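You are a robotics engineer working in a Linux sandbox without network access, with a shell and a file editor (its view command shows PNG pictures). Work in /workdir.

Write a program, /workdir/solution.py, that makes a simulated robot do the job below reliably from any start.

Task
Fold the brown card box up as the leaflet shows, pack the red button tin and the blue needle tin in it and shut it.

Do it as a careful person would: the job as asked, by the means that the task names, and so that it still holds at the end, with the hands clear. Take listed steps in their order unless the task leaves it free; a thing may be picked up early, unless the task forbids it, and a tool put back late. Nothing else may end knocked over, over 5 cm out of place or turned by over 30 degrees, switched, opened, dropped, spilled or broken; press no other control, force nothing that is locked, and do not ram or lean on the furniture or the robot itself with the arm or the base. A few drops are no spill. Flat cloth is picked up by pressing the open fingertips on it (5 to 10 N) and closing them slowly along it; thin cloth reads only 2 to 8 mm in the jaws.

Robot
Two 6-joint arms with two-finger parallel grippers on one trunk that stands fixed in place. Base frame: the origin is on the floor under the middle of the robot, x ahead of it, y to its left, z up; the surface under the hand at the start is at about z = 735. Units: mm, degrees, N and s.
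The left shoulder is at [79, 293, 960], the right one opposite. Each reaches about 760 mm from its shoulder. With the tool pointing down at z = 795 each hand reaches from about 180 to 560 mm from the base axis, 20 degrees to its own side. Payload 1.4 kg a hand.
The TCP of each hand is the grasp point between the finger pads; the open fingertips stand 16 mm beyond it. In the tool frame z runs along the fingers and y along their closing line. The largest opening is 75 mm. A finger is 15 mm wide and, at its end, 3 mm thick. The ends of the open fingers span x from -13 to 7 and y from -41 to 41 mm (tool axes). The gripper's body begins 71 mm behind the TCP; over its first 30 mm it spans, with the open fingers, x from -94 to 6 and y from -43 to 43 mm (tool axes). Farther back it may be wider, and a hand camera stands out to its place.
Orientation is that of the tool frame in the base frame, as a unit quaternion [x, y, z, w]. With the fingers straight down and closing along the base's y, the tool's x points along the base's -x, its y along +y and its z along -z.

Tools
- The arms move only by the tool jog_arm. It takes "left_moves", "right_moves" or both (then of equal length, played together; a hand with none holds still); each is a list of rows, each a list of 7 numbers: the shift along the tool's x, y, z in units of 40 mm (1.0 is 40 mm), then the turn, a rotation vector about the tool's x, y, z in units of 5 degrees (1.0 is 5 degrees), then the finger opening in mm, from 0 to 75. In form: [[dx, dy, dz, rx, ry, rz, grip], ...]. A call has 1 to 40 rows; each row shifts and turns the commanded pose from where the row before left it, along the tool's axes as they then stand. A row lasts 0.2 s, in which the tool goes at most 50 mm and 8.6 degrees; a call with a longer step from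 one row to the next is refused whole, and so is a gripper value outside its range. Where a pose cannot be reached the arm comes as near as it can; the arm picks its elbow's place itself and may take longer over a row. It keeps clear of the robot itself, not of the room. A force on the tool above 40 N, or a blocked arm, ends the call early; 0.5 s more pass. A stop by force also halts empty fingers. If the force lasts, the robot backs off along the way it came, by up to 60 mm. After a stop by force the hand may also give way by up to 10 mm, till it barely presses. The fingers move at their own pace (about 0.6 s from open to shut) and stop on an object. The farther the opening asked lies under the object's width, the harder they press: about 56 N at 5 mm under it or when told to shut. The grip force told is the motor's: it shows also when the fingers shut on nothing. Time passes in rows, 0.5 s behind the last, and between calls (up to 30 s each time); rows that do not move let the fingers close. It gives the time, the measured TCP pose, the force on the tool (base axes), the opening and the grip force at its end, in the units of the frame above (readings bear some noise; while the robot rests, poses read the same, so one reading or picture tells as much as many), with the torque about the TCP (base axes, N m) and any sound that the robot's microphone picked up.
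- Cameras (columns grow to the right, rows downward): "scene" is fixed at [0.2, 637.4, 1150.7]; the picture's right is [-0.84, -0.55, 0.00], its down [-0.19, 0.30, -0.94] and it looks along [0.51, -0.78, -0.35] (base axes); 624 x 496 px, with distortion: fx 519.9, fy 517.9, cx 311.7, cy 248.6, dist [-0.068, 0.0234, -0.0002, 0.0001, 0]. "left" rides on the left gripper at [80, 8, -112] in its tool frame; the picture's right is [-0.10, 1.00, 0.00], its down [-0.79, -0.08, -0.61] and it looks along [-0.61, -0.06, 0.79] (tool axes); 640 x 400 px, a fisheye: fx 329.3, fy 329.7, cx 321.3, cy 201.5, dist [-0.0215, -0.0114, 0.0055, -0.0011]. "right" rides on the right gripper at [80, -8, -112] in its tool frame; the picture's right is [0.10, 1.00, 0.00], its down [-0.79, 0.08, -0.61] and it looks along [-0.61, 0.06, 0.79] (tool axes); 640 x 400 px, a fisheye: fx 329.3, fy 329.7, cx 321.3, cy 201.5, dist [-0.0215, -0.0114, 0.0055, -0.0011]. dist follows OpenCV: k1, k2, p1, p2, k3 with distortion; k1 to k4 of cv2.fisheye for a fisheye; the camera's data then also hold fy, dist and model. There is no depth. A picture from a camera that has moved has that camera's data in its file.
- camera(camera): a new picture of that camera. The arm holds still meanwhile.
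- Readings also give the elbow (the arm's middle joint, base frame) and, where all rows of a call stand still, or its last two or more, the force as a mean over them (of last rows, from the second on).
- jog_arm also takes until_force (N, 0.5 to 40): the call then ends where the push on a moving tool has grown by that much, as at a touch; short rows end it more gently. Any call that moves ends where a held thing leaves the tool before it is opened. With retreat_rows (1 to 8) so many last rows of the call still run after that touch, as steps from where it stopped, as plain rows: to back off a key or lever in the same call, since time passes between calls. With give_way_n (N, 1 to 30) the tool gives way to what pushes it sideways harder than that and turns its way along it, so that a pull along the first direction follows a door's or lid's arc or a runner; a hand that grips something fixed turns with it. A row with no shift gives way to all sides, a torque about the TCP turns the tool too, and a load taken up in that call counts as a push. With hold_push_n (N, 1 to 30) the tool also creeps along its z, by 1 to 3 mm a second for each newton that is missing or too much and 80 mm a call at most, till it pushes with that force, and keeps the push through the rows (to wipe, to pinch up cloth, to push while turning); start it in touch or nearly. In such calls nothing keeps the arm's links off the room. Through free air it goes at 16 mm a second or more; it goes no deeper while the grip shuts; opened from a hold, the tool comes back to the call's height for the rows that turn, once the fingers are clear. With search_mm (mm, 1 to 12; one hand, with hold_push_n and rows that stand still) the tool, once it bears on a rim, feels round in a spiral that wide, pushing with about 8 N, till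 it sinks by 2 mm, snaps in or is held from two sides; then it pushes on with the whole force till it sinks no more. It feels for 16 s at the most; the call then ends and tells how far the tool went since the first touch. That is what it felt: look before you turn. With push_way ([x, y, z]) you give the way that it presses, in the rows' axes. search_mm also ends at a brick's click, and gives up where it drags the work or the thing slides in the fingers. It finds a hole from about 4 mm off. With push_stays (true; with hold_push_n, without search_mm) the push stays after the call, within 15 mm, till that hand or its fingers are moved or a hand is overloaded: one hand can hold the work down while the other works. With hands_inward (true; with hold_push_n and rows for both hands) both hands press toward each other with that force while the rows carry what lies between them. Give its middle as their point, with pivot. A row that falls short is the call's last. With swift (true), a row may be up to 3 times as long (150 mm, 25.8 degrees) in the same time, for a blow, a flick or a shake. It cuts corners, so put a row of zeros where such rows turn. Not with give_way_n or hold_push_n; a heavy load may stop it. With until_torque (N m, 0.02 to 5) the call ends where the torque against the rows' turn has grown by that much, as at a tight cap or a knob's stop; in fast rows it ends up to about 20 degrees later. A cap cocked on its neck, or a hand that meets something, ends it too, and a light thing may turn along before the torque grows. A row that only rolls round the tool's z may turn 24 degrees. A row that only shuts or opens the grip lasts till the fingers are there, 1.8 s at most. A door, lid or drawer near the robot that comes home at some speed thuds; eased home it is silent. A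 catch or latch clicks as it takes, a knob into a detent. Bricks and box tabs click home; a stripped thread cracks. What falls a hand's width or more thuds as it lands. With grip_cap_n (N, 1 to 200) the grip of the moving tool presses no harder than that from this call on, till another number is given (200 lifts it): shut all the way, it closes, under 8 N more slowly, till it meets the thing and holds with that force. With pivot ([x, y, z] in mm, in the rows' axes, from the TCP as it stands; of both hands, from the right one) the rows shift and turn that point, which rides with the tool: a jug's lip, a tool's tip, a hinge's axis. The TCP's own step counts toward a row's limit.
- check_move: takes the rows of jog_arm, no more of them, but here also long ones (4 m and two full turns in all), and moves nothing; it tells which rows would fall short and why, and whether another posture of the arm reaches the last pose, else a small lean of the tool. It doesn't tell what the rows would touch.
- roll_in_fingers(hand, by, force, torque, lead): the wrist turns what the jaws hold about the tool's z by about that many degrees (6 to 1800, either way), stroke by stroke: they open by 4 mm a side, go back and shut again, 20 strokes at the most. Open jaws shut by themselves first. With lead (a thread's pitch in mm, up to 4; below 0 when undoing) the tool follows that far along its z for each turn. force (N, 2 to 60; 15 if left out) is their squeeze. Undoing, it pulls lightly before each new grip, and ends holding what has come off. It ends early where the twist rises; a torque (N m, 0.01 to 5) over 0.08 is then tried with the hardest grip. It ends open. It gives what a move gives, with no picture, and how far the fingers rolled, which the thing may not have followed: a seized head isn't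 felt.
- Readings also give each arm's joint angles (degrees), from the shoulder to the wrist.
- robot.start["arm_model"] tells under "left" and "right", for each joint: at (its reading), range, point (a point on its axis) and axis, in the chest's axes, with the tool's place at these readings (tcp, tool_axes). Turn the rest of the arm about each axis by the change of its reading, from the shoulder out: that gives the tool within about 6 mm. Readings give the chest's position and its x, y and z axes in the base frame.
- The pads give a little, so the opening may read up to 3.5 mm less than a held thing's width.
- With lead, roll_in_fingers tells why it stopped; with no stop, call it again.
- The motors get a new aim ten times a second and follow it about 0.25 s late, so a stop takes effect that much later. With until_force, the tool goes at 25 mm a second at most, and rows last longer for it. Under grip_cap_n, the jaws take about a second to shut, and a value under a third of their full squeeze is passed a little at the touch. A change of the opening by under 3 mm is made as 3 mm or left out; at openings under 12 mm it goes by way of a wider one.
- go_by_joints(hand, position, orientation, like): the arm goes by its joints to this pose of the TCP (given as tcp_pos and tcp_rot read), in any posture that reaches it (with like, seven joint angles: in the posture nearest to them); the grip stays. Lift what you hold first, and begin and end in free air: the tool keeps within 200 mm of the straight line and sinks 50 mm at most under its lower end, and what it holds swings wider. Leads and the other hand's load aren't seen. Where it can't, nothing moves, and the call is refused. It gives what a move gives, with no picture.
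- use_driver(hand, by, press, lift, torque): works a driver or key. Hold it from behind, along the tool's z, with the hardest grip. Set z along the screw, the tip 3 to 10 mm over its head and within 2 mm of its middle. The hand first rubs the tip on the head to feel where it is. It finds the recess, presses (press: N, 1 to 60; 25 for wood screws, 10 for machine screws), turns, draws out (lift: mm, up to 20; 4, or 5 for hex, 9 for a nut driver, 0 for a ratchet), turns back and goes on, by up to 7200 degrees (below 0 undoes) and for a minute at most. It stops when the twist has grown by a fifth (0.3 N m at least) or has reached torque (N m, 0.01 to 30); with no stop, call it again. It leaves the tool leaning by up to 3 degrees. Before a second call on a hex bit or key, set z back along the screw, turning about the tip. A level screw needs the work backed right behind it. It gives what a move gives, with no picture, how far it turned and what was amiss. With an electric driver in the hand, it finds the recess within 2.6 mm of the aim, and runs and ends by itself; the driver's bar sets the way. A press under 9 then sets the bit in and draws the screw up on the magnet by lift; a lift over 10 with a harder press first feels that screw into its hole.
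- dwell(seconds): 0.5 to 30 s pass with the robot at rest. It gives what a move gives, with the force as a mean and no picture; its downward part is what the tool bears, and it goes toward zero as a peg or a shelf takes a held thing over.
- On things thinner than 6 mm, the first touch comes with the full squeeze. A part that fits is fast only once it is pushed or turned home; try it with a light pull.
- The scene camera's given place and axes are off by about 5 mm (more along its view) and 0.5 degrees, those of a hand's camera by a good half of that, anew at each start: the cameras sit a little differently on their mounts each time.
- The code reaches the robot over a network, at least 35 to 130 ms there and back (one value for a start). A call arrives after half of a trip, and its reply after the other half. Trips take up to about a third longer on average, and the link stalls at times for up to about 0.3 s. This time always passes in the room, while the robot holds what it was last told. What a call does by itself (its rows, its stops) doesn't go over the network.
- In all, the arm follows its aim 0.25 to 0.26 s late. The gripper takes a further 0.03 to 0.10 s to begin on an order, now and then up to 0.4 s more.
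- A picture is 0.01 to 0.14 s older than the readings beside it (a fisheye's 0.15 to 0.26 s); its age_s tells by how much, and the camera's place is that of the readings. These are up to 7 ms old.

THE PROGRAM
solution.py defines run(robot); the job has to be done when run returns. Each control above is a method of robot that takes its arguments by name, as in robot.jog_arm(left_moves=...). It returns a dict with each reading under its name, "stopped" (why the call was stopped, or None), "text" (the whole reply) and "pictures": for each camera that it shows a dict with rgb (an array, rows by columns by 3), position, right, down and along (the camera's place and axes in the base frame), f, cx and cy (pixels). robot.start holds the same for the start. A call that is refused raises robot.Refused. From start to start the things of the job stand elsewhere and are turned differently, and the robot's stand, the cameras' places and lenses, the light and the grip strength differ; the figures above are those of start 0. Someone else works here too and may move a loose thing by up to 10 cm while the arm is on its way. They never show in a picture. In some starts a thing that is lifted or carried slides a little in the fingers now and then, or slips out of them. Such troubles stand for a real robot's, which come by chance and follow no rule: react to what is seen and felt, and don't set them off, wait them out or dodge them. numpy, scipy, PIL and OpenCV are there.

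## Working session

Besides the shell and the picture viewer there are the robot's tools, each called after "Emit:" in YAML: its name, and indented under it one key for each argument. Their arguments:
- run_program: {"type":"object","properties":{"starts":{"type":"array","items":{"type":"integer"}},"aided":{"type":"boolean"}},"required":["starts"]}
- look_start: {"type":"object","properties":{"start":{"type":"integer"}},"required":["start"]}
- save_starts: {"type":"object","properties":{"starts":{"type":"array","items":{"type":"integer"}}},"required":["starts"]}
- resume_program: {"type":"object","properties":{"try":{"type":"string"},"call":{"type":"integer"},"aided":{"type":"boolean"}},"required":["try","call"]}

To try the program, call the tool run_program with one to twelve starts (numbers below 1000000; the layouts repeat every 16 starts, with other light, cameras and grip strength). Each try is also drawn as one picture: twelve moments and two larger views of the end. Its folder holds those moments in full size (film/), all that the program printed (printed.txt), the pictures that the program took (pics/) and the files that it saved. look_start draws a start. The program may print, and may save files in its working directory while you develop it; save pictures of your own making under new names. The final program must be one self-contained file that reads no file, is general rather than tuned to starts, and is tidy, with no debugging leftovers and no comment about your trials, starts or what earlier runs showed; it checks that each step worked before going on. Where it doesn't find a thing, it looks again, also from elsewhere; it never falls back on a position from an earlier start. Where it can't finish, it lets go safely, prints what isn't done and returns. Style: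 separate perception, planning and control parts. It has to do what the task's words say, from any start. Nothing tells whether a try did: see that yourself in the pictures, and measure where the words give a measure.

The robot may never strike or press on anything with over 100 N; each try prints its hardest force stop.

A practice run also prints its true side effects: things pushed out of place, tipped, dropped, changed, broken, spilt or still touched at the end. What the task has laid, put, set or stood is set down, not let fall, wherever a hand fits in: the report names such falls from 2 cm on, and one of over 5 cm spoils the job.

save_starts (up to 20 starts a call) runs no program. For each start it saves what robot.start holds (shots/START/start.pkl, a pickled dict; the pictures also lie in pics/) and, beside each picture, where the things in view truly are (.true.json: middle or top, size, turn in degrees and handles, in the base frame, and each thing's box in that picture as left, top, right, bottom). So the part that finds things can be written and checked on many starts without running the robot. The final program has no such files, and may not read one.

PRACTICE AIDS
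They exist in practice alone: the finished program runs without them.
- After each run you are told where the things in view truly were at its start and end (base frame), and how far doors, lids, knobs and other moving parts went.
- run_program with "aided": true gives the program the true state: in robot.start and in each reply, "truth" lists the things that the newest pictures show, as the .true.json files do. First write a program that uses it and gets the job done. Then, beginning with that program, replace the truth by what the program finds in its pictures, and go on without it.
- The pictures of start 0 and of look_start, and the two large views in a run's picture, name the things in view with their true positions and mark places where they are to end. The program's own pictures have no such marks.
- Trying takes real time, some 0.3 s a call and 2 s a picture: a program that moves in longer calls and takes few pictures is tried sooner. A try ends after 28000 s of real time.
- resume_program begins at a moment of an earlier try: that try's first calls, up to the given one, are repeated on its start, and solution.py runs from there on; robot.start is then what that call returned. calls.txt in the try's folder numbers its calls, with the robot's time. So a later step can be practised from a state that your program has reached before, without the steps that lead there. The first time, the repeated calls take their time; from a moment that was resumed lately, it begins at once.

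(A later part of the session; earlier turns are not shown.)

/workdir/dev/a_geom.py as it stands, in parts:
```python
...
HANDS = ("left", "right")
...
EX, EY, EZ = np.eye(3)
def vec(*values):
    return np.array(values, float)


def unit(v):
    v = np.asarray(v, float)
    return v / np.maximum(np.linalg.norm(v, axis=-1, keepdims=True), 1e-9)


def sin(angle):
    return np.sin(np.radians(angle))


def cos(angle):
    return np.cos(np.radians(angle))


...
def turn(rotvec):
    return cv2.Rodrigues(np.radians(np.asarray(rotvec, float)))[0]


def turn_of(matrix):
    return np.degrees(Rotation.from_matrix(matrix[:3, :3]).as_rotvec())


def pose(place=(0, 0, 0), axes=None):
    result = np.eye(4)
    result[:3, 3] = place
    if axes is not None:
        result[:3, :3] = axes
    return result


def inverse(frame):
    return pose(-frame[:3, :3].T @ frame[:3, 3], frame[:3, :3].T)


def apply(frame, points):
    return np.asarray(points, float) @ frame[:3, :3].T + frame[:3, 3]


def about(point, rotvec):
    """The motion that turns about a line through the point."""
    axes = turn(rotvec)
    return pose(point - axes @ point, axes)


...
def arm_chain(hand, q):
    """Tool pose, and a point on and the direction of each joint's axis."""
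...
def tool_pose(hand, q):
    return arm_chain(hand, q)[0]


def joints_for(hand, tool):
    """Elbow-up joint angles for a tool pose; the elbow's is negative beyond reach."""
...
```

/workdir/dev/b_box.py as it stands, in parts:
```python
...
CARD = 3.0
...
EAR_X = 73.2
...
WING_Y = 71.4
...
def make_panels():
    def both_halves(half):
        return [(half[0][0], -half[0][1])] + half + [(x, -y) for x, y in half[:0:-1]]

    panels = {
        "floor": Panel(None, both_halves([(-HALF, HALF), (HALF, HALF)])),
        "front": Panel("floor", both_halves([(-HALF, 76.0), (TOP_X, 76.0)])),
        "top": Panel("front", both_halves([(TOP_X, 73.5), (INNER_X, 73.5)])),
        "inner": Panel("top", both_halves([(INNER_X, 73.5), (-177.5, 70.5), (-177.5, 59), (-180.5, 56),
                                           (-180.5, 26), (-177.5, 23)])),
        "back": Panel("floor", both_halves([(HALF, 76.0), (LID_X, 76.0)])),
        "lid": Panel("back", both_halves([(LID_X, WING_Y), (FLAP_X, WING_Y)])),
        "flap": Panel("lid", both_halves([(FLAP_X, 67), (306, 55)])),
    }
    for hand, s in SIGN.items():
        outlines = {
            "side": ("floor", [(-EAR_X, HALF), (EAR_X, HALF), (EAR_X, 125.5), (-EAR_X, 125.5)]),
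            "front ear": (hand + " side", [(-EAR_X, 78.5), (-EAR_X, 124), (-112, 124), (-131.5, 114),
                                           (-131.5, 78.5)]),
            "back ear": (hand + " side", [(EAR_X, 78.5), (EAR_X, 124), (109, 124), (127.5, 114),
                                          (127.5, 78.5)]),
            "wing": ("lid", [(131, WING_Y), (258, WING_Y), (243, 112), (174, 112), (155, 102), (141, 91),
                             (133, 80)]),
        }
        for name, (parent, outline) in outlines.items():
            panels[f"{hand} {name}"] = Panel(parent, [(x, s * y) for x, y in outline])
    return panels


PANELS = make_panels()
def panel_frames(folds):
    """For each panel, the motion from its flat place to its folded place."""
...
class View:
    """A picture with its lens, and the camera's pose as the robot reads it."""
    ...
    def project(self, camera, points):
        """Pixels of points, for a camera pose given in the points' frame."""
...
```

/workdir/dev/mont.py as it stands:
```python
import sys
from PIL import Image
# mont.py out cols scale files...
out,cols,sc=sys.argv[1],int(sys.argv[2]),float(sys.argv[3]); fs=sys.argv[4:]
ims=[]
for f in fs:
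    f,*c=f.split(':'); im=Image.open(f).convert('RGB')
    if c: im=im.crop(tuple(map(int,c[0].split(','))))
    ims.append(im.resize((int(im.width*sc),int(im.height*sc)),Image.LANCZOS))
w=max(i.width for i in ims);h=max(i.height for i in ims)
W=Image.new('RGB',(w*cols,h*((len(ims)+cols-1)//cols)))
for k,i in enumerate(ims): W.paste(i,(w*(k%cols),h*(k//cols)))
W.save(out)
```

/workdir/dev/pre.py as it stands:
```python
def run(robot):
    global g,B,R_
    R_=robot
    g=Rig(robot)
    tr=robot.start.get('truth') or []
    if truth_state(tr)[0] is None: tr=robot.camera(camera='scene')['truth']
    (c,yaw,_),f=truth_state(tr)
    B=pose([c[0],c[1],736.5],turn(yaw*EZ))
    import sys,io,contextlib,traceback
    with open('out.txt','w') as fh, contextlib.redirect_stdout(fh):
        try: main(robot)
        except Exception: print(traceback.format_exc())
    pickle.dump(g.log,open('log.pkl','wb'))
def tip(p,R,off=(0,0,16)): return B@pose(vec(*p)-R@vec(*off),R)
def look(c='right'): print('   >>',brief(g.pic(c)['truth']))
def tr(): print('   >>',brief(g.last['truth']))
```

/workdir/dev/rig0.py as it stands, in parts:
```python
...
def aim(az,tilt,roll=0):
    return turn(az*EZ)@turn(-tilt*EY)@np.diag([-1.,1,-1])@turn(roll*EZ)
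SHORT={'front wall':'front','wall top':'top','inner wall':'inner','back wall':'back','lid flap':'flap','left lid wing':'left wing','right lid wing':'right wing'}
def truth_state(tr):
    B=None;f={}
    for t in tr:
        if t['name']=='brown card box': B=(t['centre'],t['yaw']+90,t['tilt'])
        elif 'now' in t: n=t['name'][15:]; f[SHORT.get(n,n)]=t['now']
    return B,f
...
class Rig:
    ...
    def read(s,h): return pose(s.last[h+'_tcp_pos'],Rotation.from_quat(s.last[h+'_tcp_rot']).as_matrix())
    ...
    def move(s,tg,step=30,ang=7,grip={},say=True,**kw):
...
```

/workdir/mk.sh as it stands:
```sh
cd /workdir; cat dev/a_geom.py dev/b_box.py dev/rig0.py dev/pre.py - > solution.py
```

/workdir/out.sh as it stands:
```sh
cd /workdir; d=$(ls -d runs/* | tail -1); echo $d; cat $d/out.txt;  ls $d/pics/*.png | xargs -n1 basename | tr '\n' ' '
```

```bash
cd /workdir; sh mk.sh <<'E'
def main(robot):
    RL=aim(-45,20); RR=turn(10*EX)@aim(0,25); o=(0,-37.5,16)
    g.move({'left':tip((0,50,150),RL),'right':tip((0,-140,150),RR,o)},grip={'left':0,'right':75},say=0)
    g.move({'left':tip((0,50,20),RL),'right':tip((0,-134,20),RR,o)},say=0)
    g.move({'left':tip((0,50,-5),RL),'right':tip((0,-134,4),RR,o)},step=5)
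    g.move({'right':tip((0,-134,1),RR,o)},step=5)
    look()
    for y in range(-128,-112,5):
        g.move({'right':tip((0,y,1),RR,o)},step=2.5);tr()
    look()
    for a in (10,20,35,60):
        g.move({'right':tip((0,-76.5-38*cos(a),38*sin(a)),RR,o)},step=2.5); tr()
    look('scene'); look()
    g.move({'right':tip((0,-130,33),RR,o)},step=10); look()
    g.move({'right':tip((0,-78,33),RR,o)},step=10); look()
    g.move({'right':tip((0,-130,33),RR,o)},step=10); look()
    robot.dwell(seconds=20); look('scene')
E
```

```text
(no output)
```

Emit:
run_program:
  starts: [1]
  aided: true

```text
start 1: the program ran to its end; ended at 44 s after 24 calls; force stops 0; side effects: kit box is still touched; picture: runs/006_start1/film.png
truly, at the start (base frame, mm): brown card box middle [425.0, -14.0, 736.0], turned -98.0 degrees; red button tin middle [391.0, 259.0, 744.0], turned -91.0 degrees; brown card box inside top [427.0, -14.0, 738.0], turned -98.0 degrees; blue needle tin middle [417.0, -256.0, 744.0], turned -70.0 degrees; small orange t-shirt middle [601.0, 568.0, 766.0], its own corners (two of the hem, then the upper outer ends) [[569.0, 557.0, 744.0], [595.0, 550.0, 736.0], [659.0, 482.0, 736.0], [574.0, 668.0, 737.0]], the middle of its top edge [645.0, 585.0, 737.0], 21% lying open; brown card box left front ear middle [337.0, 100.0, 736.0], turned to -0.0 degrees (shut 90.0, open 0.0); brown card box right front ear middle [310.0, -101.0, 736.0], turned to -0.0 degrees (shut 90.0, open 0.0); small folded t-shirt middle [408.0, 827.0, 766.0], turned -89.0 degrees
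truly, at the end (base frame, mm): brown card box middle [427.0, -12.0, 736.0], turned -98.0 degrees; red button tin middle [391.0, 259.0, 744.0], turned -91.0 degrees; brown card box inside top [429.0, -12.0, 738.0], turned -98.0 degrees; blue needle tin middle [417.0, -256.0, 744.0], turned -70.0 degrees; brown card box right side middle [414.0, -113.0, 737.0], turned to 0.0 degrees (shut 90.0, open 0.0); brown card box left side middle [440.0, 88.0, 737.0], turned to 0.0 degrees (shut 90.0, open 0.0); brown card box right front ear middle [312.0, -99.0, 737.0], turned to 0.0 degrees (shut 90.0, open 0.0); brown card box left front ear middle [339.0, 101.0, 737.0], turned to 0.0 degrees (shut 90.0, open 0.0); brown card box front wall middle [327.0, 1.0, 737.0], turned to 0.0 degrees (shut 90.0, open 0.0); brown card box left back ear middle [540.0, 75.0, 737.0], turned to 0.0 degrees (shut 90.0, open 0.0); brown card box right back ear middle [513.0, -126.0, 737.0], turned to 0.0 degrees (shut 90.0, open 0.0); brown card box back wall middle [527.0, -26.0, 737.0], turned to 0.0 degrees (shut 90.0, open 0.0); brown card box wall top middle [299.0, 5.0, 737.0], turned to -0.0 degrees (shut 90.0, open 0.0); brown card box inner wall middle [272.0, 8.0, 737.0], turned to -0.0 degrees (shut 90.0, open 0.0); brown card box left lid wing middle [638.0, 51.0, 737.0], turned to 0.0 degrees (shut 90.0, open 0.0); brown card box lid middle [623.0, -38.0, 737.0], turned to -0.0 degrees (shut 90.0, open 0.0)
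truly, parts that move: brown card box left front ear turns from 90 (shut) to 0 (open) degrees: -0 at the start, -0 to -0 on the way, 0 at the end; brown card box right front ear turns from 90 (shut) to 0 (open) degrees: -0 at the start, -0 to -0 on the way, 0 at the end; brown card box right side turns from 90 (shut) to 0 (open) degrees: -0 at the start, -0 to -0 on the way, 0 at the end; brown card box left side turns from 90 (shut) to 0 (open) degrees: -0 at the start, -0 to -0 on the way, 0 at the end; brown card box right back ear turns from 90 (shut) to 0 (open) degrees: 0 at the start, 0 to 0 on the way, 0 at the end; brown card box front wall turns from 90 (shut) to 0 (open) degrees: -0 at the start, -0 to -0 on the way, 0 at the end; brown card box left back ear turns from 90 (shut) to 0 (open) degrees: 0 at the start, 0 to 0 on the way, 0 at the end; brown card box back wall turns from 90 (shut) to 0 (open) degrees: -0 at the start, -0 to -0 on the way, 0 at the end
```

```bash
sh /workdir/out.sh
```

```text
runs/006_start1
l 7.0 at [427.4  40.5 752.7] err [-1.3  0.6  6.2] [ 0.2 -0.   0.5] F [-2.2, 0.5, 11.1] 
r 7.0 at [ 404.3 -111.4  762.4] err [-0.1  0.3  1.1] [0.  0.4 0.1] F [0.7, 1.0, 4.4] 
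r 7.8 at [ 404.4 -111.8  761.4] err [-0.  -0.1  3.1] [-0.1  0.2  0.1] F [-4.1, -2.3, 11.8] 
   >> ([425.0, -14.0, 736.0], -8.0, 0) 
r 9.0 at [ 403.7 -109.8  760.9] err [-1.6 -4.1  2.6] [-1.2  0.5  0.2] F [-5.3, -2.8, 12.3] 
   >> ([425.0, -14.0, 736.0], -8.0, 0) 
r 9.9 at [ 403.4 -108.6  759.9] err [-2.6 -7.8  1.6] [-2.2  0.4  0.2] F [-5.6, -4.1, 10.4] 
   >> ([425.0, -14.0, 736.0], -8.0, 0) 
r 11.1 at [ 403.7 -107.9  759. ] err [ -3.  -12.1   0.7] [-3.3  0.6  0.1] F [-5.4, -4.1, 13.0] 
   >> ([425.0, -14.0, 736.0], -8.0, 0) 
r 12.4 at [ 403.5 -106.7  757.8] err [ -3.9 -15.8  -0.5] [-4.6  0.6  0.1] F [-5.7, -6.4, 13.8] 
   >> ([425.0, -14.0, 736.0], -8.0, 0) 
   >> ([425.0, -14.0, 736.0], -8.0, 0) 
r 13.6 at [ 403.8 -104.7  760.1] err [ -3.4 -12.9  -3.8] [-3.7  0.7  0.1] F [1.0, -0.7, 0.9] 
   >> ([425.0, -14.0, 736.0], -8.0, 0) 
r 14.7 at [406.5 -93.1 768. ] err [-1.  -3.  -2.3] [-0.7  0.3  0.2] F [1.7, 0.2, -2.7] 
   >> ([425.0, -14.0, 736.0], -8.0, 0) 
r 16.1 at [408.9 -86.3 777.3] err [ 0.8 -0.7 -1.8] [-0.3 -0.1  0.1] F [0.4, -1.1, -2.2] 
   >> ([425.0, -14.0, 736.0], -8.0, 0) 
r 18.1 at [410.3 -73.8 788.3] err [ 0.5 -0.2 -1.9] [-0.   0.1  0.3] F [1.3, -0.5, -2.1] 
   >> ([425.0, -14.0, 736.0], -8.0, 0) 
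   >> ([425.0, -14.0, 736.0], -8.0, 0) 
   >> ([425.0, -14.0, 736.0], -8.0, 0) 
r 19.6 at [ 405.  -108.   788.6] err [-0.  -0.3 -1.7] [-0.4  0.3 -0.2] F [3.1, 1.5, -1.4] 
   >> ([425.0, -14.0, 736.0], -8.0, 0) 
r 21.4 at [412.3 -69.  792.4] err [  0.1 -12.8   2.1] [-2.   0.3 -0.9] F [-7.2, -15.0, 14.8] 
   >> ([427.0, -12.0, 736.0], -8.0, 0) 
r 23.2 at [ 403.9 -108.3  788.5] err [-1.1 -0.6 -1.8] [-0.3  0.3 -0.2] F [3.4, 2.9, -2.0] 
   >> ([427.0, -12.0, 736.0], -8.0, 0) 
   >> ([427.0, -12.0, 736.0], -8.0, 0) 
000_left.png 000_right.png 000_scene.png 006_right.png 012_right.png 018_scene.png 019_right.png 021_right.png 023_right.png 026_right.png 029_scene.png 
```

```bash
cd /workdir; d=runs/006_start1/pics; python3 dev/mont.py v/a.png 3 3 $d/006_right.png:160,90,320,230 $d/012_right.png:160,90,320,230 runs/005_start1/pics/011_right.png:240,90,400,230
```

```text
(no output)
```

View /workdir/v/a.png

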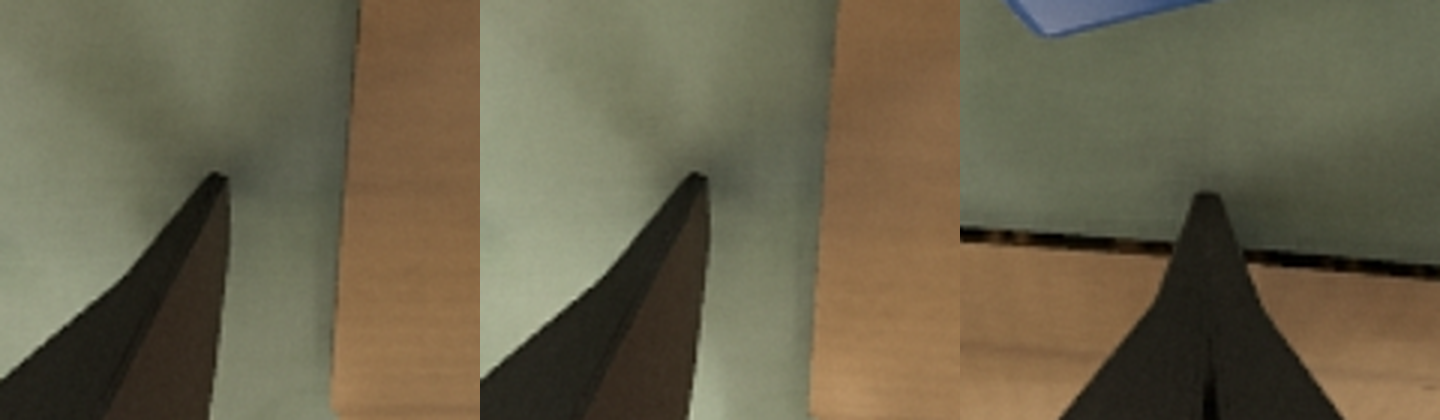

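```bash
cd /workdir; cat > dev/c_see.py <<'E'
CAMERA_MOUNT = {
    "left": pose((81.7, 9.2, -110.8), Rotation.from_matrix(
        [[-0.0959, -0.7866, -0.6099], [0.9954, -0.0758, -0.0587], [0, -0.6128, 0.7903]]).as_matrix()),
    "right": pose((79.9, -9.3, -110.9), Rotation.from_matrix(
        [[0.0993, -0.7866, -0.6094], [0.9951, 0.0787, 0.0605], [0, -0.6124, 0.7905]]).as_matrix()),
}


def hand_solids(opening):
    """Corner points of convex solids that cover the gripper, in tool axes."""
    finger = vec((4, 0, 16), (-5, 0, 16), (4, 3, 16), (-5, 3, 16), (7, 0, -62), (-62, 0, -62),
                 (7, 32, -62), (-40, 32, -62))
    solids = [(finger + opening / 2 * EY) * (1, s, 1) for s in (1, -1)]
    reach = max(43, opening / 2 + 32)
    solids.append(vec(*[(x, y, z) for x in (7, -94) for y in (-reach, reach) for z in (-62, -75)]))
    solids.append(vec(*[(x, y, z) for x in (7, -94) for y in (-45, 45) for z in (-75, -230)]))
    return solids


class EdgeMarks:
    """Points along the cut edges and the creases of the blank."""

    def __init__(self, spacing=5.0):
        rows = []
        for index, (name, panel) in enumerate(PANELS.items()):
            corners = panel.outline
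            area = cv2.contourArea(corners.astype(np.float32), True)
            edges = [(a, b, np.sign(area), k == 0) for k, (a, b) in enumerate(zip(corners, np.roll(corners, -1, 0)))]
            if name == "floor":
                edges = []
                for s in (1, -1):
                    slot = vec((-71.8, 22), (-67, 22), (-67, 60), (-71.8, 60)) * (1, s)
                    edges += [(a, b, -s, False) for a, b in zip(slot, np.roll(slot, -1, 0))]
            children = [child for child in PANELS.values() if child.parent == name]
            for a, b, side, crease in edges:
                along = unit(b - a)
                count = max(1, round(np.linalg.norm(b - a) / spacing))
                for share in (np.arange(count) + 0.5) / count:
                    point = np.append(a + share * (b - a), 0)
                    if not any(abs((point - c.pivot) @ c.outward) < 0.1 for c in children):
                        rows.append([index, crease, *point, *along, 0, side * along[1], -side * along[0], 0])
        rows = np.array(rows)
        self.panel, self.crease = rows[:, 0].astype(int), rows[:, 1] > 0
        self.point, self.along, self.outward = rows[:, 2:5], rows[:, 5:8], rows[:, 8:11]


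MARKS = EdgeMarks()


def stacked_frames(folds):
    return np.array(list(panel_frames(folds).values()))


def carry(frames, points, shift=1.0):
    return np.einsum("nij,nj->ni", frames[:, :3, :3], points) + shift * frames[:, :3, 3]


def hidden_by_card(frames, eye, points, margin=2.0):
    """Which points lie behind some panel, seen from the eye."""
    hidden = np.zeros(len(points), bool)
    for frame, panel in zip(frames, PANELS.values()):
        a, b = apply(inverse(frame), eye), apply(inverse(frame), points)
        crosses = (a[2] * b[:, 2] < 0) & (np.abs(b[:, 2]) > 0.3)
        hit = a + (b - a) * (a[2] / np.where(crosses, a[2] - b[:, 2], 1))[:, None]
        low, high = panel.outline.min(0) - margin, panel.outline.max(0) + margin
        hidden |= crosses & (hit[:, :2] > low).all(1) & (hit[:, :2] < high).all(1)
    return hidden


def sample(image, pixels):
    flat = np.asarray(pixels, np.float32).reshape(len(pixels), -1, 2)
    values = cv2.remap(image, flat[..., 0], flat[..., 1], cv2.INTER_LINEAR)
    return values.reshape(np.shape(pixels)[:-1] + image.shape[2:])


def tint(rgb):
    """Two log ratios of the colour channels, free of brightness."""
    logs = np.log(np.asarray(rgb, np.float32).clip(0) + 4)
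    return np.stack([logs[..., 0] - logs[..., 1], logs[..., 1] - logs[..., 2]], -1)


def clear_mask(view, solids, grow=5):
    """Ones where the picture shows the room; the solids are in the camera's frame."""
    height, width = view.rgb.shape[:2]
    blocked = np.ones((height, width), np.uint8)
    blocked[1:-1, 1:-1] = 0
    if view.fisheye:
        rows, columns = np.indices(blocked.shape)
        blocked[np.hypot(columns - view.centre[0], rows - view.centre[1]) > view.focal[0]] = 1
    for solid in solids:
        between = np.linspace(solid[:, None], solid[None], 5).reshape(-1, 3)
        between = between[between[:, 2] > 0.3 * np.linalg.norm(between, axis=1)]
        if len(between) > 2:
            pixels = view.project(np.eye(4), between).astype(np.int32)
            cv2.fillConvexPoly(blocked, cv2.convexHull(pixels), 1)
    return 1.0 - cv2.dilate(blocked, np.ones((2 * grow + 1,) * 2, np.uint8)).astype(np.float32)


class EdgeSearch:
    """Scores, across each visible edge of the model, where the picture shows that edge."""

    def __init__(self, view, camera, folds, reach):
        self.view = view
        frames = stacked_frames(folds)
        own = frames[MARKS.panel]
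        eye = camera[:3, 3]
        sight = unit(eye - carry(own, MARKS.point))
        facing = (own[:, :3, 2] * sight).sum(1)
        flat = MARKS.point + np.outer(np.sign(facing), EZ) * CARD / 2
        bent = np.array([abs(folds.get(name, 0.0)) for name in PANELS])[MARKS.panel]
        inset = np.where(facing > 0, CARD / 2 * np.tan(np.radians(np.minimum(bent, 120)) / 2), 0)
        flat -= MARKS.outward * (MARKS.crease * inset)[:, None]
        points = carry(own, flat)
        outward = carry(own, MARKS.outward, 0)
        pixel = view.project(camera, points)
        along = unit(view.project(camera, points + carry(own, MARKS.along, 0)) - pixel)
        normal = along[:, ::-1] * (1, -1)
        scale = ((view.project(camera, points + outward) - pixel) * normal).sum(1)
        normal *= np.sign(scale)[:, None]
        far_face = view.project(camera, carry(own, flat * (1, 1, -1)))
        band = np.maximum(((far_face - pixel) * normal).sum(1), 0) * ~MARKS.crease
        keep = (np.abs(facing) > 0.15) & (~MARKS.crease | (bent > 35)) & (sample(view.clear, pixel) > 0.99)
        keep &= ~hidden_by_card(frames, eye, points) & (MARKS.crease | ~self.in_slit(frames, points + 4 * outward, own))
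        self.panel, self.flat, self.crease = MARKS.panel[keep], flat[keep], MARKS.crease[keep]
        self.pixel, self.normal = pixel[keep], normal[keep]
        self.offsets = np.arange(-reach, reach + 1.0)
        self.score = np.zeros((keep.sum(), len(self.offsets)))
        if keep.any():
            self.score = self.scores(along[keep], np.minimum(band[keep], 12), reach)
        self.place = self.peaks()

    @staticmethod
    def in_slit(frames, beyond, own):
        """Edges that have a panel lying flush right beside them."""
        flush = np.zeros(len(beyond), bool)
        for frame, panel in zip(frames, PANELS.values()):
            p = apply(inverse(frame), beyond)
            hull = panel.outline
            inside = (p[:, :2] > hull.min(0)).all(1) & (p[:, :2] < hull.max(0)).all(1) & (np.abs(p[:, 2]) < 4)
            other = np.array([q is not panel for q in PANELS.values()])[MARKS.panel]
            flush |= inside & other & (np.abs(own[:, :3, 2] @ frame[:3, 2]) > 0.95)
        return flush

    def scores(self, along, band, reach):
        """Fits card face, dark cut face and background to the colours at each offset."""
        window = np.arange(-5.0, 18.0)
        steps = np.arange(-reach + window[0], reach + window[-1] + 1)
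        line = self.pixel[:, None] + steps[None, :, None] * self.normal[:, None]
        image = self.view.rgb.astype(np.float32)
        colours = np.mean([sample(image, line + k * along[:, None]) for k in (-2, 0, 2)], 0)
        strips = np.lib.stride_tricks.sliding_window_view(colours, len(window), 1)
        face = np.tile(1 / (1 + np.exp(2.2 * window)), (len(band), 1))
        beyond = 1 / (1 + np.exp(2.2 * (band[:, None] - window)))
        weight = (window <= band[:, None] + 5) * np.minimum(1, 3 / np.maximum(band, 1e-3)[:, None] + face + beyond)
        weight /= weight.sum(1, keepdims=True)
        basis = np.stack([face + 0.25 * (1 - face - beyond), beyond], 2)
        weighted = basis * weight[..., None]
        solver = weighted @ np.linalg.inv(basis.transpose(0, 2, 1) @ weighted)
        fitted = strips @ solver[:, None]
        mean = strips @ weight[:, None, :, None]
        misfit = strips - fitted @ basis.transpose(0, 2, 1)[:, None]
        contrast = vec((1, 1, 1), (6, -6, 0), (0, 3, -3)) / 3

        def power(values):
            return (((contrast @ values) ** 2).sum(2) * weight[:, None]).sum(2)

        gain = np.maximum(power(strips - mean) - 1.5 * power(misfit), 0)
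        strength = np.sqrt(gain) / (mean[..., 0].mean(2) + 10)
        off_colour = (((tint(fitted[..., 0]) - self.view.card_tint) / (0.11, 0.22)) ** 2).sum(2)
        clear = sample(self.view.clear, self.pixel[:, None] + self.offsets[None, :, None] * self.normal[:, None])
        self.trust = np.exp(-0.5 * np.maximum(off_colour - 1, 0)) * clear
        return strength

    def peaks(self):
        """Keeps the local maxima of the scores and returns their places to a fraction of a pixel."""
        s = self.score
        if not len(s):
            return s
        before, after = np.roll(s, 1, 1), np.roll(s, -1, 1)
        peak = (s > before) & (s >= after)
        peak[:, [0, -1]] = False
        place = self.offsets + 0.5 * (after - before) / np.maximum(2 * s - before - after, 1e-6) * peak
        self.score = peak * self.trust * s**2 / (s**2 + 0.07**2) * (s > 0.025)
        return place

    def predict(self, camera, frames):
        pixels = self.view.project(camera, carry(frames[self.panel], self.flat))
        return ((pixels - self.pixel) * self.normal).sum(1)

    def match(self, predicted, blur):
        """The likely offset of each edge near the predicted one, and how sure it is."""
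        likely = self.score * np.exp(-0.5 * ((self.place - predicted[:, None]) / blur) ** 2)
        total = likely.sum(1)
        return (likely * self.place).sum(1) / (total + 1e-12), total / (total + 0.25)


def fit_edges(views, scene_for, spread, blurs, start=None):
    """Fits parameters to the edges in some views.

    scene_for(parameters) gives the cameras' poses in the box's frame and the
    folds. The prior is zero with the given spread, the search narrows through
    the blurs (pixels). Returns the parameters, the information that the
    pictures give on them, and each view's search with the sureness of its edges.
    """
    spread = np.asarray(spread, float)
    prior = np.diag(spread**-2) if spread.ndim == 1 else np.linalg.inv(spread)
    x = np.zeros(len(prior)) if start is None else np.array(start, float)

    def predict(parameters):
        cameras, folds = scene_for(parameters)
        frames = stacked_frames(folds)
        return [s.predict(camera, frames) for s, camera in zip(searches, cameras)]

    for blur in blurs:
        cameras, folds = scene_for(x)
        searches = [EdgeSearch(v, camera, folds, int(3 * blur) + 3) for v, camera in zip(views, cameras)]
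        origin, here = x.copy(), predict(x)
        slopes = [np.array(s).T for s in zip(*[[(b - a) / 0.05 for a, b in zip(here, predict(x + 0.05 * d))]
                                               for d in np.eye(len(x))])]
        for _ in range(6):
            information, pull = np.zeros_like(prior), -prior @ x
            for search, base, slope in zip(searches, here, slopes):
                predicted = base + slope @ (x - origin)
                found, search.sure = search.match(predicted, blur)
                search.miss = found - predicted
                weight = search.sure * np.where(search.crease, 0.2, 1) / (1 + 0.4 * blur) ** 2
                information += slope.T @ (slope * weight[:, None])
                pull += slope.T @ (weight * search.miss)
            x = x + np.linalg.solve(information + prior, pull)
    return x, information, searches


def nudge(six):
    return pose(six[:3], turn(six[3:6]))


E
cat > dev/dbg.py <<'E'
def draw(view,cam,folds,search=None,sc=1):
    im=cv2.resize(view.rgb,None,fx=sc,fy=sc,interpolation=cv2.INTER_CUBIC)
    if hasattr(view,'clear'):
        cs,_=cv2.findContours((view.clear>.5).astype(np.uint8),cv2.RETR_LIST,cv2.CHAIN_APPROX_SIMPLE); cv2.drawContours(im,[(c*sc).astype(np.int32) for c in cs],-1,(0,120,255),1)
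    if search is None:
      for F,p in zip(stacked_frames(folds),PANELS.values()):
        o=np.c_[p.outline,np.full(len(p.outline),0)]
        P=np.concatenate([np.linspace(a,b,8) for a,b in zip(o,np.roll(o,-1,0))])
        cv2.polylines(im,[(((view.project(cam,apply(F,P))+.5)*sc-.5)*16).astype(np.int32)],True,(255,0,255),1,cv2.LINE_AA,4)
    else:
        px=view.project(cam,carry(stacked_frames(folds)[search.panel],search.flat))
        for u,s in zip(px,search.sure): cv2.circle(im,tuple((((u+.5)*sc-.5)*16).astype(int)),20,(0,255,255) if s>.4 else (255,0,0),-1,cv2.LINE_AA,4)
    return im
def sheet(ims,cols,sc=1,out='/workdir/v/a.png'):
    h=max(i.shape[0] for i in ims);w=max(i.shape[1] for i in ims)
    W=np.zeros((h*((len(ims)+cols-1)//cols),w*cols,3),np.uint8)
    for k,i in enumerate(ims): W[h*(k//cols):h*(k//cols)+i.shape[0],w*(k%cols):w*(k%cols)+i.shape[1]]=i
    cv2.imwrite(out,cv2.resize(W[...,::-1],None,fx=sc,fy=sc,interpolation=cv2.INTER_AREA))
def true_box(tr):
    (c,yaw,_),f=truth_state(tr); A=[];Bp=[]
    fr=panel_frames(f)
    for t in tr:
        if 'pivot' in t:
            n=t['name'][15:];n=SHORT.get(n,n);p=PANELS[n]
            if p.parent=='floor' or (n in('top','inner','lid') and max(abs(v) for v in f.values())<1): A.append(p.pivot[:2]);Bp.append(t['pivot'][:2])
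    A.append([0,0]);Bp.append(c[:2]);A=np.array(A);Bp=np.array(Bp)
    r=least_squares(lambda x:np.r_[(A@turn(x[2]*EZ)[:2,:2].T+x[:2]-Bp).ravel(),x[2]-yaw],[c[0],c[1],yaw]).x
    return pose([r[0],r[1],736.5],turn(r[2]*EZ))
def read_tool(e,h): return pose(e['read'][h+'_tcp_pos'],Rotation.from_quat(e['read'][h+'_tcp_rot']).as_matrix())
E
cat > dev/all.py <<'E'
for _f in ['a_geom','b_box','c_see','rig0','dbg']: exec(compile(open(f'/workdir/dev/{_f}.py').read(),_f,'exec'))
E
cat > dev/t2.py <<'E'
exec(open('dev/all.py').read())
ims=[];out={}
for run in ['003_start9','003_start5']:
  L=pickle.load(open(f'runs/{run}/log.pkl','rb'));B=true_box(max((e['truth'] for e in L),key=len));out[run]=[]
  for e in L:
    t=time.time()
    v=View(e['pic']);h=e['cam']
    v.clear=clear_mask(v,[apply(inverse(CAMERA_MOUNT[h]),s) for s in hand_solids(75)])
    T=inverse(B)@read_tool(e,h)
    G=np.mgrid[-70:71:10,-70:71:10,0:1].reshape(3,-1).T;u=v.project(T@CAMERA_MOUNT[h],G);u=u[sample(v.clear,u)>.9]
    v.card_tint=np.median(tint(sample(v.rgb,u)),0)
    sf=lambda x:([T@nudge(x)@CAMERA_MOUNT[h]],{})
    x,I,S=fit_edges([v],sf,[8,8,8,4,4,4],[14,8,4,2,1]);s=S[0]
    if run[-1]=='9':print(h[0],x,len(s.sure),(s.sure>.4).mean().round(2),np.sqrt(np.average(s.miss**2,weights=s.sure)).round(2),v.card_tint*100,round(time.time()-t,2))
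    out[run].append((h,np.delete(e['read'][h+'_joint angles'],2),read_tool(e,h),x,I,e['read'][h+'_force'],e['read'][h+'_torque']))
    ims.append(draw(v,sf(x)[0][0],{},s))
pickle.dump(out,open('dev/cal.pkl','wb'))
sheet([ims[i] for i in (0,7,15,45)],2)
E
python3 dev/t2.py
```

```text
l [-2.1 -4.4 -2.3 -2.2 -3.3 -0.3] 211 0.99 0.46 [18. 32.] 0.09
l [-5.  -3.9 -3.2 -3.2 -2.4 -0.6] 259 1.0 0.43 [18.4 32.9] 0.11
l [ 6.  -5.7 -4.4  2.3 -3.3 -0.5] 198 0.99 0.33 [18.3 32.5] 0.07
l [ -6.8 -17.5  32.9  -7.5  -6.   -2.3] 204 0.23 0.96 [5.  4.9] 0.07
l [-1.1 -3.2 -2.5 -2.9 -2.5  0.4] 223 0.99 0.43 [18.1 32.1] 0.08
l [ 4.8 -3.6 -4.6  1.1 -3.9 -0.3] 63 1.0 0.18 [17.8 31.8] 0.04
l [-6.4 -2.3 -5.5 -4.1 -1.  -1.3] 178 0.98 0.42 [19.3 33.5] 0.07
l [-1.4 -3.1 -2.2 -2.4 -2.7  0.7] 243 1.0 0.4 [18.  32.3] 0.09
l [ 9.2 -4.  -4.4  2.3 -2.8 -0.5] 116 1.0 0.3 [16.5 30.8] 0.05
l [-2.7 -2.8 -4.3 -3.3 -2.5 -0.2] 223 0.99 0.51 [18.8 32.9] 0.09
l [-1.9 -5.8 -7.2 -0.8 -3.7 -0.9] 270 0.71 0.36 [18.2 32.3] 0.1
l [ 8.8 -3.3 -7.6  3.5 -1.8 -0.6] 195 0.92 0.46 [18.7 33.1] 0.07
l [ 3.4 -5.5 -4.7  1.5 -3.5 -0.6] 136 0.68 0.27 [19.  33.5] 0.05
l [ 3.4 -4.5 -2.9  1.1 -3.9 -0.4] 117 0.98 0.27 [18.8 32.9] 0.05
r [-2.3  2.1 -1.5  2.1 -0.3  1.6] 221 0.99 0.41 [20.5 33.2] 0.08
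r [-3.   2.5 -1.4  2.  -0.6  1.6] 206 0.99 0.47 [19.8 32.9] 0.07
r [-1.1  2.1 -0.9  1.5 -1.5  1.1] 83 0.98 0.24 [19.3 32.2] 0.04
r [-1.3  1.  -2.3  1.4 -1.2  0.9] 207 0.99 0.47 [20.9 34.1] 0.08
r [-2.   2.5 -1.3  1.2 -1.2  0.5] 176 0.98 0.43 [20.7 33.9] 0.07
r [-1.8  3.  -3.   1.3 -1.2  0.9] 181 0.99 0.45 [20.6 33.8] 0.07
r [-3.   4.4 -3.   1.  -1.6  1.3] 205 0.98 0.46 [21.1 34.5] 0.07
r [-1.1  1.4 -2.4  2.   0.4  1.3] 181 0.98 0.5 [20.6 33.2] 0.07
r [-1.   5.5 -2.8  0.3 -1.8  0.8] 187 0.98 0.36 [20.9 33.9] 0.07
r [ 0.4  6.4 -1.4  0.  -2.2  0.8] 195 0.98 0.5 [21.1 34.4] 0.07
r [-1.5  1.9 -1.   2.1  0.1  1.3] 180 0.98 0.36 [20.8 33.9] 0.06
r [-1.7  4.6 -2.9  0.6 -1.5  1.1] 153 0.99 0.34 [20.7 33.6] 0.06
r [ 0.4  2.6 -0.3  2.2  0.6  1. ] 175 0.99 0.34 [21.1 34.4] 0.07
r [-1.8  2.  -1.3  2.1  0.1  1.1] 176 0.99 0.35 [21.2 34.4] 0.07
```

View /workdir/v/a.png

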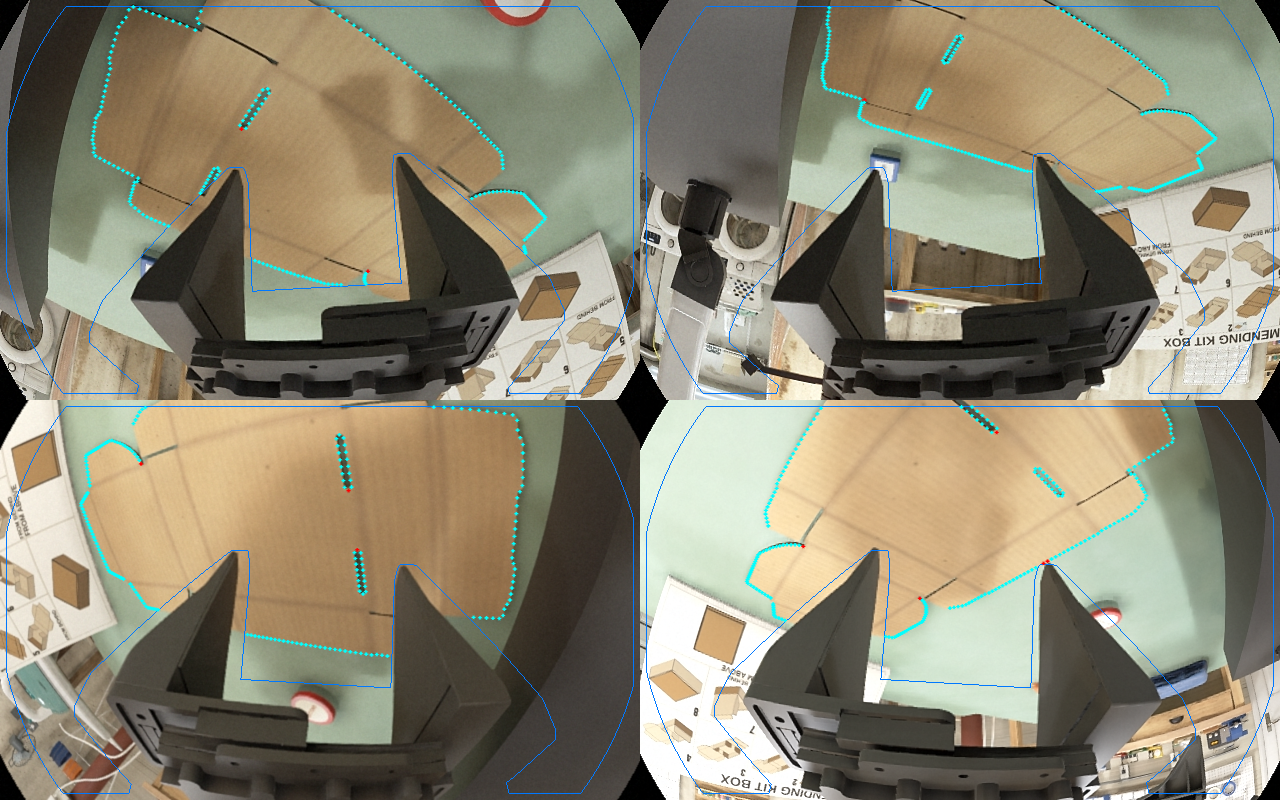

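```bash
cd /workdir; cat > dev/t3.py <<'E'
exec(open('dev/all.py').read())
from collections import defaultdict
acc=defaultdict(list)
for run in ['003_start9','003_start5']:
  L=pickle.load(open(f'runs/{run}/log.pkl','rb'));B=true_box(max((e['truth'] for e in L),key=len))
  for e in L:
    v=View(e['pic']);h=e['cam']
    v.clear=clear_mask(v,[apply(inverse(CAMERA_MOUNT[h]),s) for s in hand_solids(75)])
    T=inverse(B)@read_tool(e,h)
    G=np.mgrid[-70:71:10,-70:71:10,0:1].reshape(3,-1).T;u=v.project(T@CAMERA_MOUNT[h],G);u=u[sample(v.clear,u)>.9]
    v.card_tint=np.median(tint(sample(v.rgb,u)),0)
    sf=lambda x:([T@nudge(x)@CAMERA_MOUNT[h]],{})
    x,I,S=fit_edges([v],sf,[8,8,8,4,4,4],[14,8,4,2,2]);s=S[0]
    if (s.sure>.4).mean()<.9: continue
    cam=sf(x)[0][0]
    for k in range(len(s.sure)):
        j=np.argmin(np.abs(MARKS.point[:,:2]-s.flat[k,:2]).sum(1));o=MARKS.outward[j]
        sc=(v.project(cam,s.flat[k]+o)-v.project(cam,s.flat[k]))@s.normal[k]
        if s.sure[k]>.4: acc[(list(PANELS)[s.panel[k]].replace('left ','').replace('right ',''),round(o[0],2)+0.,round(o[1]*np.sign(s.flat[k,1]),2)+0.,round(o[:2]@s.flat[k,:2]))].append((s.miss[k]/sc,sc**2,(cam[:3,3]-s.flat[k])@o>0,s.flat[k,0]+abs(s.flat[k,1])))
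for k,v in acc.items():
    v=np.array(v);f=lambda m:round(np.average(v[m,0],weights=v[m,1]),2) if m.any() else None
    print(k[0],*map(float,k[1:]),'band',f(v[:,2]>0),'plain',f(v[:,2]==0),'lo/hi',f(v[:,3]<v[:,3].mean()),f(v[:,3]>=v[:,3].mean()))
E
python3 dev/t3.py
cat > dev/t4.py <<'E'
exec(open('dev/all.py').read())
np.set_printoptions(precision=2)
C=pickle.load(open('dev/cal.pkl','rb'))
def grav(h,q):
    T,P,A=arm_chain(h,q)
    ms=[(1.3,(P[1]+P[2])/2,1),(1.0,(P[2]+P[3])/2,2),(0.46,(P[3]+P[4])/2,3),(0.36,P[4]+T[:3,2]*5,4),(0.6,P[4]+T[:3,2]*85,5)]
    return np.array([sum(np.cross(c-P[j],-9.81*m*EZ)@A[j] for m,c,k in ms if k>=j)/1000 for j in range(6)])
for run,D in C.items():
  for h in HANDS:
    d=[e for e in D if e[0]==h and np.abs(e[3]).max()<14]
    for mode in (0,1):
      def res(p,raw=False):
        out=[]
        for _,q,T,x,I,F,M in d:
            q=joints_for(h,T);tau=grav(h,q)
            dq=p[:6]+mode*(np.r_[0,p[18:22]*tau[1:5],0]+np.r_[0,0,0,p[22:24]*np.tanh(tau[3:5]/0.05),0])
            Tt=about(vec(400,0,736),p[15:18])@pose(p[12:15])@tool_pose(h,q+dq)@nudge(p[6:12])
            E=inverse(T)@Tt;r=np.r_[E[:3,3],turn_of(E)]-x
            W=np.linalg.cholesky(np.linalg.inv(np.linalg.inv(I+1e-4*np.eye(6))+np.diag([.3,.3,.3,.1,.1,.1])**2)).T
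            out.append(r if raw else W@r)
        if raw: return np.array(out)
        return np.r_[np.ravel(out),p/np.r_[[3]*6,2,2,2,.4,.4,.4,.3,.3,.3,.03,.03,.1,[1]*4,.3,.3]]
      r=least_squares(res,np.zeros(24));p=r.x
      print(run,h,mode,len(d),'dq',p[:6],'cam',p[6:12],'comp',p[18:],'rms',res(p,1).std(0),round(r.cost*2/len(d)/6,2))
E
python3 dev/t4.py
```

```text
floor 0.0 1.0 22.0 band 2.05 plain 1.52 lo/hi 1.76 None
floor -1.0 0.0 67.0 band -0.04 plain -0.1 lo/hi -0.03 -0.06
floor 0.0 -1.0 -60.0 band 0.07 plain -0.1 lo/hi -0.01 None
floor 1.0 0.0 -72.0 band 0.17 plain 0.22 lo/hi 0.22 0.2
top 0.0 1.0 74.0 band 0.22 plain -0.22 lo/hi 0.04 None
inner -0.07 1.0 82.0 band 0.09 plain 0.07 lo/hi 0.11 0.05
inner -1.0 0.0 178.0 band 0.45 plain 0.28 lo/hi 0.3 0.26
inner -0.71 0.71 167.0 band 0.79 plain 0.73 lo/hi None 0.74
inner -1.0 0.0 180.0 band None plain 0.23 lo/hi 0.21 0.25
inner -0.71 -0.71 109.0 band -0.03 plain -0.43 lo/hi None -0.26
flap 0.3 0.95 146.0 band 0.17 plain -0.43 lo/hi -0.35 -0.18
side 0.0 1.0 126.0 band -0.17 plain -0.08 lo/hi -0.06 -0.15
front ear -1.0 0.0 132.0 band 0.67 plain 0.21 lo/hi 0.36 0.33
front ear 0.0 -1.0 -78.0 band -1.14 plain -0.78 lo/hi None -0.94
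back ear 0.0 1.0 124.0 band -0.61 plain -0.58 lo/hi -0.54 -0.63
back ear 0.48 0.88 161.0 band -0.63 plain -0.33 lo/hi -0.52 -0.19
wing 0.94 0.35 267.0 band None plain 1.0 lo/hi 1.41 0.68
wing 0.0 1.0 112.0 band 0.67 plain 0.24 lo/hi 0.44 0.33
wing -0.47 0.88 18.0 band -0.11 plain -0.57 lo/hi -0.27 -0.32
wing -0.62 0.79 -16.0 band -0.13 plain -0.24 lo/hi -0.04 -0.29
wing -0.81 0.59 -61.0 band -0.14 plain -0.02 lo/hi -0.08 -0.23
wing -0.97 0.23 -111.0 band -0.08 plain None lo/hi 0.2 -0.26
front ear 0.0 1.0 124.0 band -0.47 plain -0.33 lo/hi -0.34 -0.38
front ear -0.46 0.89 161.0 band -0.5 plain -0.33 lo/hi -0.4 -0.33
flap 1.0 0.0 306.0 band None plain -0.17 lo/hi 0.01 -0.32
003_start9 left 0 13 dq [ 1.44 -0.64  1.51 -3.38  2.66  1.07] cam [ 2.36  1.23 -6.74 -0.11 -0.14 -0.06] comp [0. 0. 0. 0. 0. 0.] rms [0.78 1.35 1.16 0.32 0.17 0.21] 4.83
003_start9 left 1 13 dq [ 1.53 -2.09  2.21 -3.27  2.82  1.17] cam [ 1.86  1.   -4.71  0.01  0.04 -0.05] comp [ 0.08 -0.01 -0.06 -0.7  -0.18  0.26] rms [0.81 1.07 1.19 0.27 0.18 0.21] 3.84
003_start9 right 0 14 dq [ 0.44 -0.38  0.57 -1.45  1.17  1.25] cam [ 0.11  2.58 -2.74  0.25 -0.03 -0.06] comp [0. 0. 0. 0. 0. 0.] rms [0.63 0.87 1.15 0.22 0.2  0.19] 2.38
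003_start9 right 1 14 dq [ 0.49 -1.35  0.85 -1.1   1.19  1.35] cam [ 0.09  2.65  0.06  0.26  0.04 -0.06] comp [ 0.06 -0.05  0.5  -0.3  -0.    0.27] rms [0.62 0.86 1.06 0.26 0.22 0.19] 1.9
003_start5 left 0 14 dq [-0.58  0.18  0.59  0.03  0.49 -1.92] cam [ 0.24 -1.66 -2.42  0.04 -0.11  0.08] comp [0. 0. 0. 0. 0. 0.] rms [2.96 1.2  1.89 0.31 0.27 0.21] 9.1
003_start5 left 1 14 dq [-0.63  1.68 -0.57 -0.23  0.38 -1.97] cam [ 0.6  -1.35 -4.59 -0.05 -0.26  0.08] comp [-0.09  0.14 -0.09  0.84  0.19 -0.29] rms [2.73 1.2  1.85 0.32 0.24 0.22] 7.93
003_start5 right 0 14 dq [ 0.28  0.02  0.03 -0.57  0.77 -1.45] cam [-2.99  1.36  0.35 -0.1  -0.21 -0.07] comp [0. 0. 0. 0. 0. 0.] rms [0.49 1.04 1.14 0.22 0.21 0.15] 2.0
003_start5 right 1 14 dq [ 0.23 -0.72  0.03 -0.36  0.68 -1.42] cam [-3.    1.57  2.45 -0.   -0.12 -0.07] comp [ 0.04  0.03  0.53  0.09 -0.15  0.2 ] rms [0.48 0.85 1.05 0.23 0.22 0.14] 1.55
```

```bash
cd /workdir; python3 - <<'E'
import re
s=open('dev/b_box.py').read()
s=s.replace("(-177.5, 70.5), (-177.5, 59), (-180.5, 56),","(-177.8, 70.5), (-177.8, 59), (-180.7, 56.5),").replace("(-180.5, 26), (-177.5, 23)","(-180.7, 25), (-177.8, 22.5)")
s=s.replace("(-EAR_X, 78.5), (-EAR_X, 124), (-112, 124), (-131.5, 114),","(-EAR_X, 79.3), (-EAR_X, 123.5), (-112, 123.5), (-132, 113.4),").replace("(-131.5, 78.5)","(-132, 79.3)")
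s=s.replace("(EAR_X, 78.5), (EAR_X, 124), (109, 124), (127.5, 114),","(EAR_X, 79.3), (EAR_X, 123.5), (109, 123.5), (127.5, 113.6),").replace("(127.5, 78.5)","(127.5, 79.3)")
s=s.replace("(258, WING_Y), (243, 112), (174, 112), (155, 102)","(259.5, WING_Y), (243.5, 112.4), (175, 112.4), (155, 101.8)")
open('dev/b_box.py','w').write(s)
s=open('dev/c_see.py').read()
s=s.replace("vec((-71.8, 22), (-67, 22), (-67, 60), (-71.8, 60))","vec((-71.7, 20.5), (-67, 20.5), (-67, 60), (-71.7, 60))")
open('dev/c_see.py','w').write(s)
E
python3 dev/t2.py >/dev/null; python3 dev/t4.py | grep -v ' 1 1'; cat > dev/t5.py <<'E'
exec(open('dev/all.py').read())
L=pickle.load(open(f'runs/003_start9/log.pkl','rb'));ims=[]
for h in HANDS:
    m=np.median([e['pic']['rgb'] for e in L if e['cam']==h],0).astype(np.uint8)
    v=View([e['pic'] for e in L if e['cam']==h][0])
    for s in (-1,1):
        u=v.project(CAMERA_MOUNT[h],vec(0,s*39,16));c=np.round(u).astype(int);print(h,s,u,c)
        im=cv2.resize(m[c[1]-12:c[1]+38,c[0]-20:c[0]+20],None,fx=8,fy=8,interpolation=cv2.INTER_CUBIC)
        for p in [(x,s*y,16) for x in(5,-5) for y in (37.5,40.5)]+[(5,s*37.5,0),(-12,s*37.5,0)]:
            w=(v.project(CAMERA_MOUNT[h],vec(*p))-c+(20,12)+.5)*8;cv2.circle(im,tuple(w.astype(int)),2,(255,0,0),-1)
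        ims.append(im)
sheet(ims,4)
E
python3 dev/t5.py
```

```text
003_start9 left 0 13 dq [ 1.47 -0.58  1.48 -3.36  2.73  1.09] cam [ 2.3   1.18 -7.   -0.07 -0.12 -0.06] comp [0. 0. 0. 0. 0. 0.] rms [0.79 1.32 0.96 0.28 0.16 0.19] 4.59
003_start9 right 0 14 dq [ 0.5  -0.35  0.58 -1.49  1.27  1.27] cam [ 0.14  2.6  -2.99  0.21 -0.01 -0.06] comp [0. 0. 0. 0. 0. 0.] rms [0.56 0.86 1.02 0.21 0.19 0.17] 1.99
003_start5 left 0 14 dq [-0.55  0.22  0.57  0.04  0.56 -1.9 ] cam [ 0.2  -1.72 -2.64  0.08 -0.09  0.09] comp [0. 0. 0. 0. 0. 0.] rms [2.92 1.   1.59 0.27 0.27 0.21] 8.51
003_start5 right 0 14 dq [ 0.32  0.05  0.03 -0.59  0.83 -1.45] cam [-2.98  1.4   0.1  -0.11 -0.19 -0.07] comp [0. 0. 0. 0. 0. 0.] rms [0.45 0.97 0.9  0.19 0.17 0.11] 1.54
left -1 [237.  180.9] [237 181]
left 1 [402.4 167.5] [402 168]
right -1 [239.7 164. ] [240 164]
right 1 [406.1 178.1] [406 178]
```

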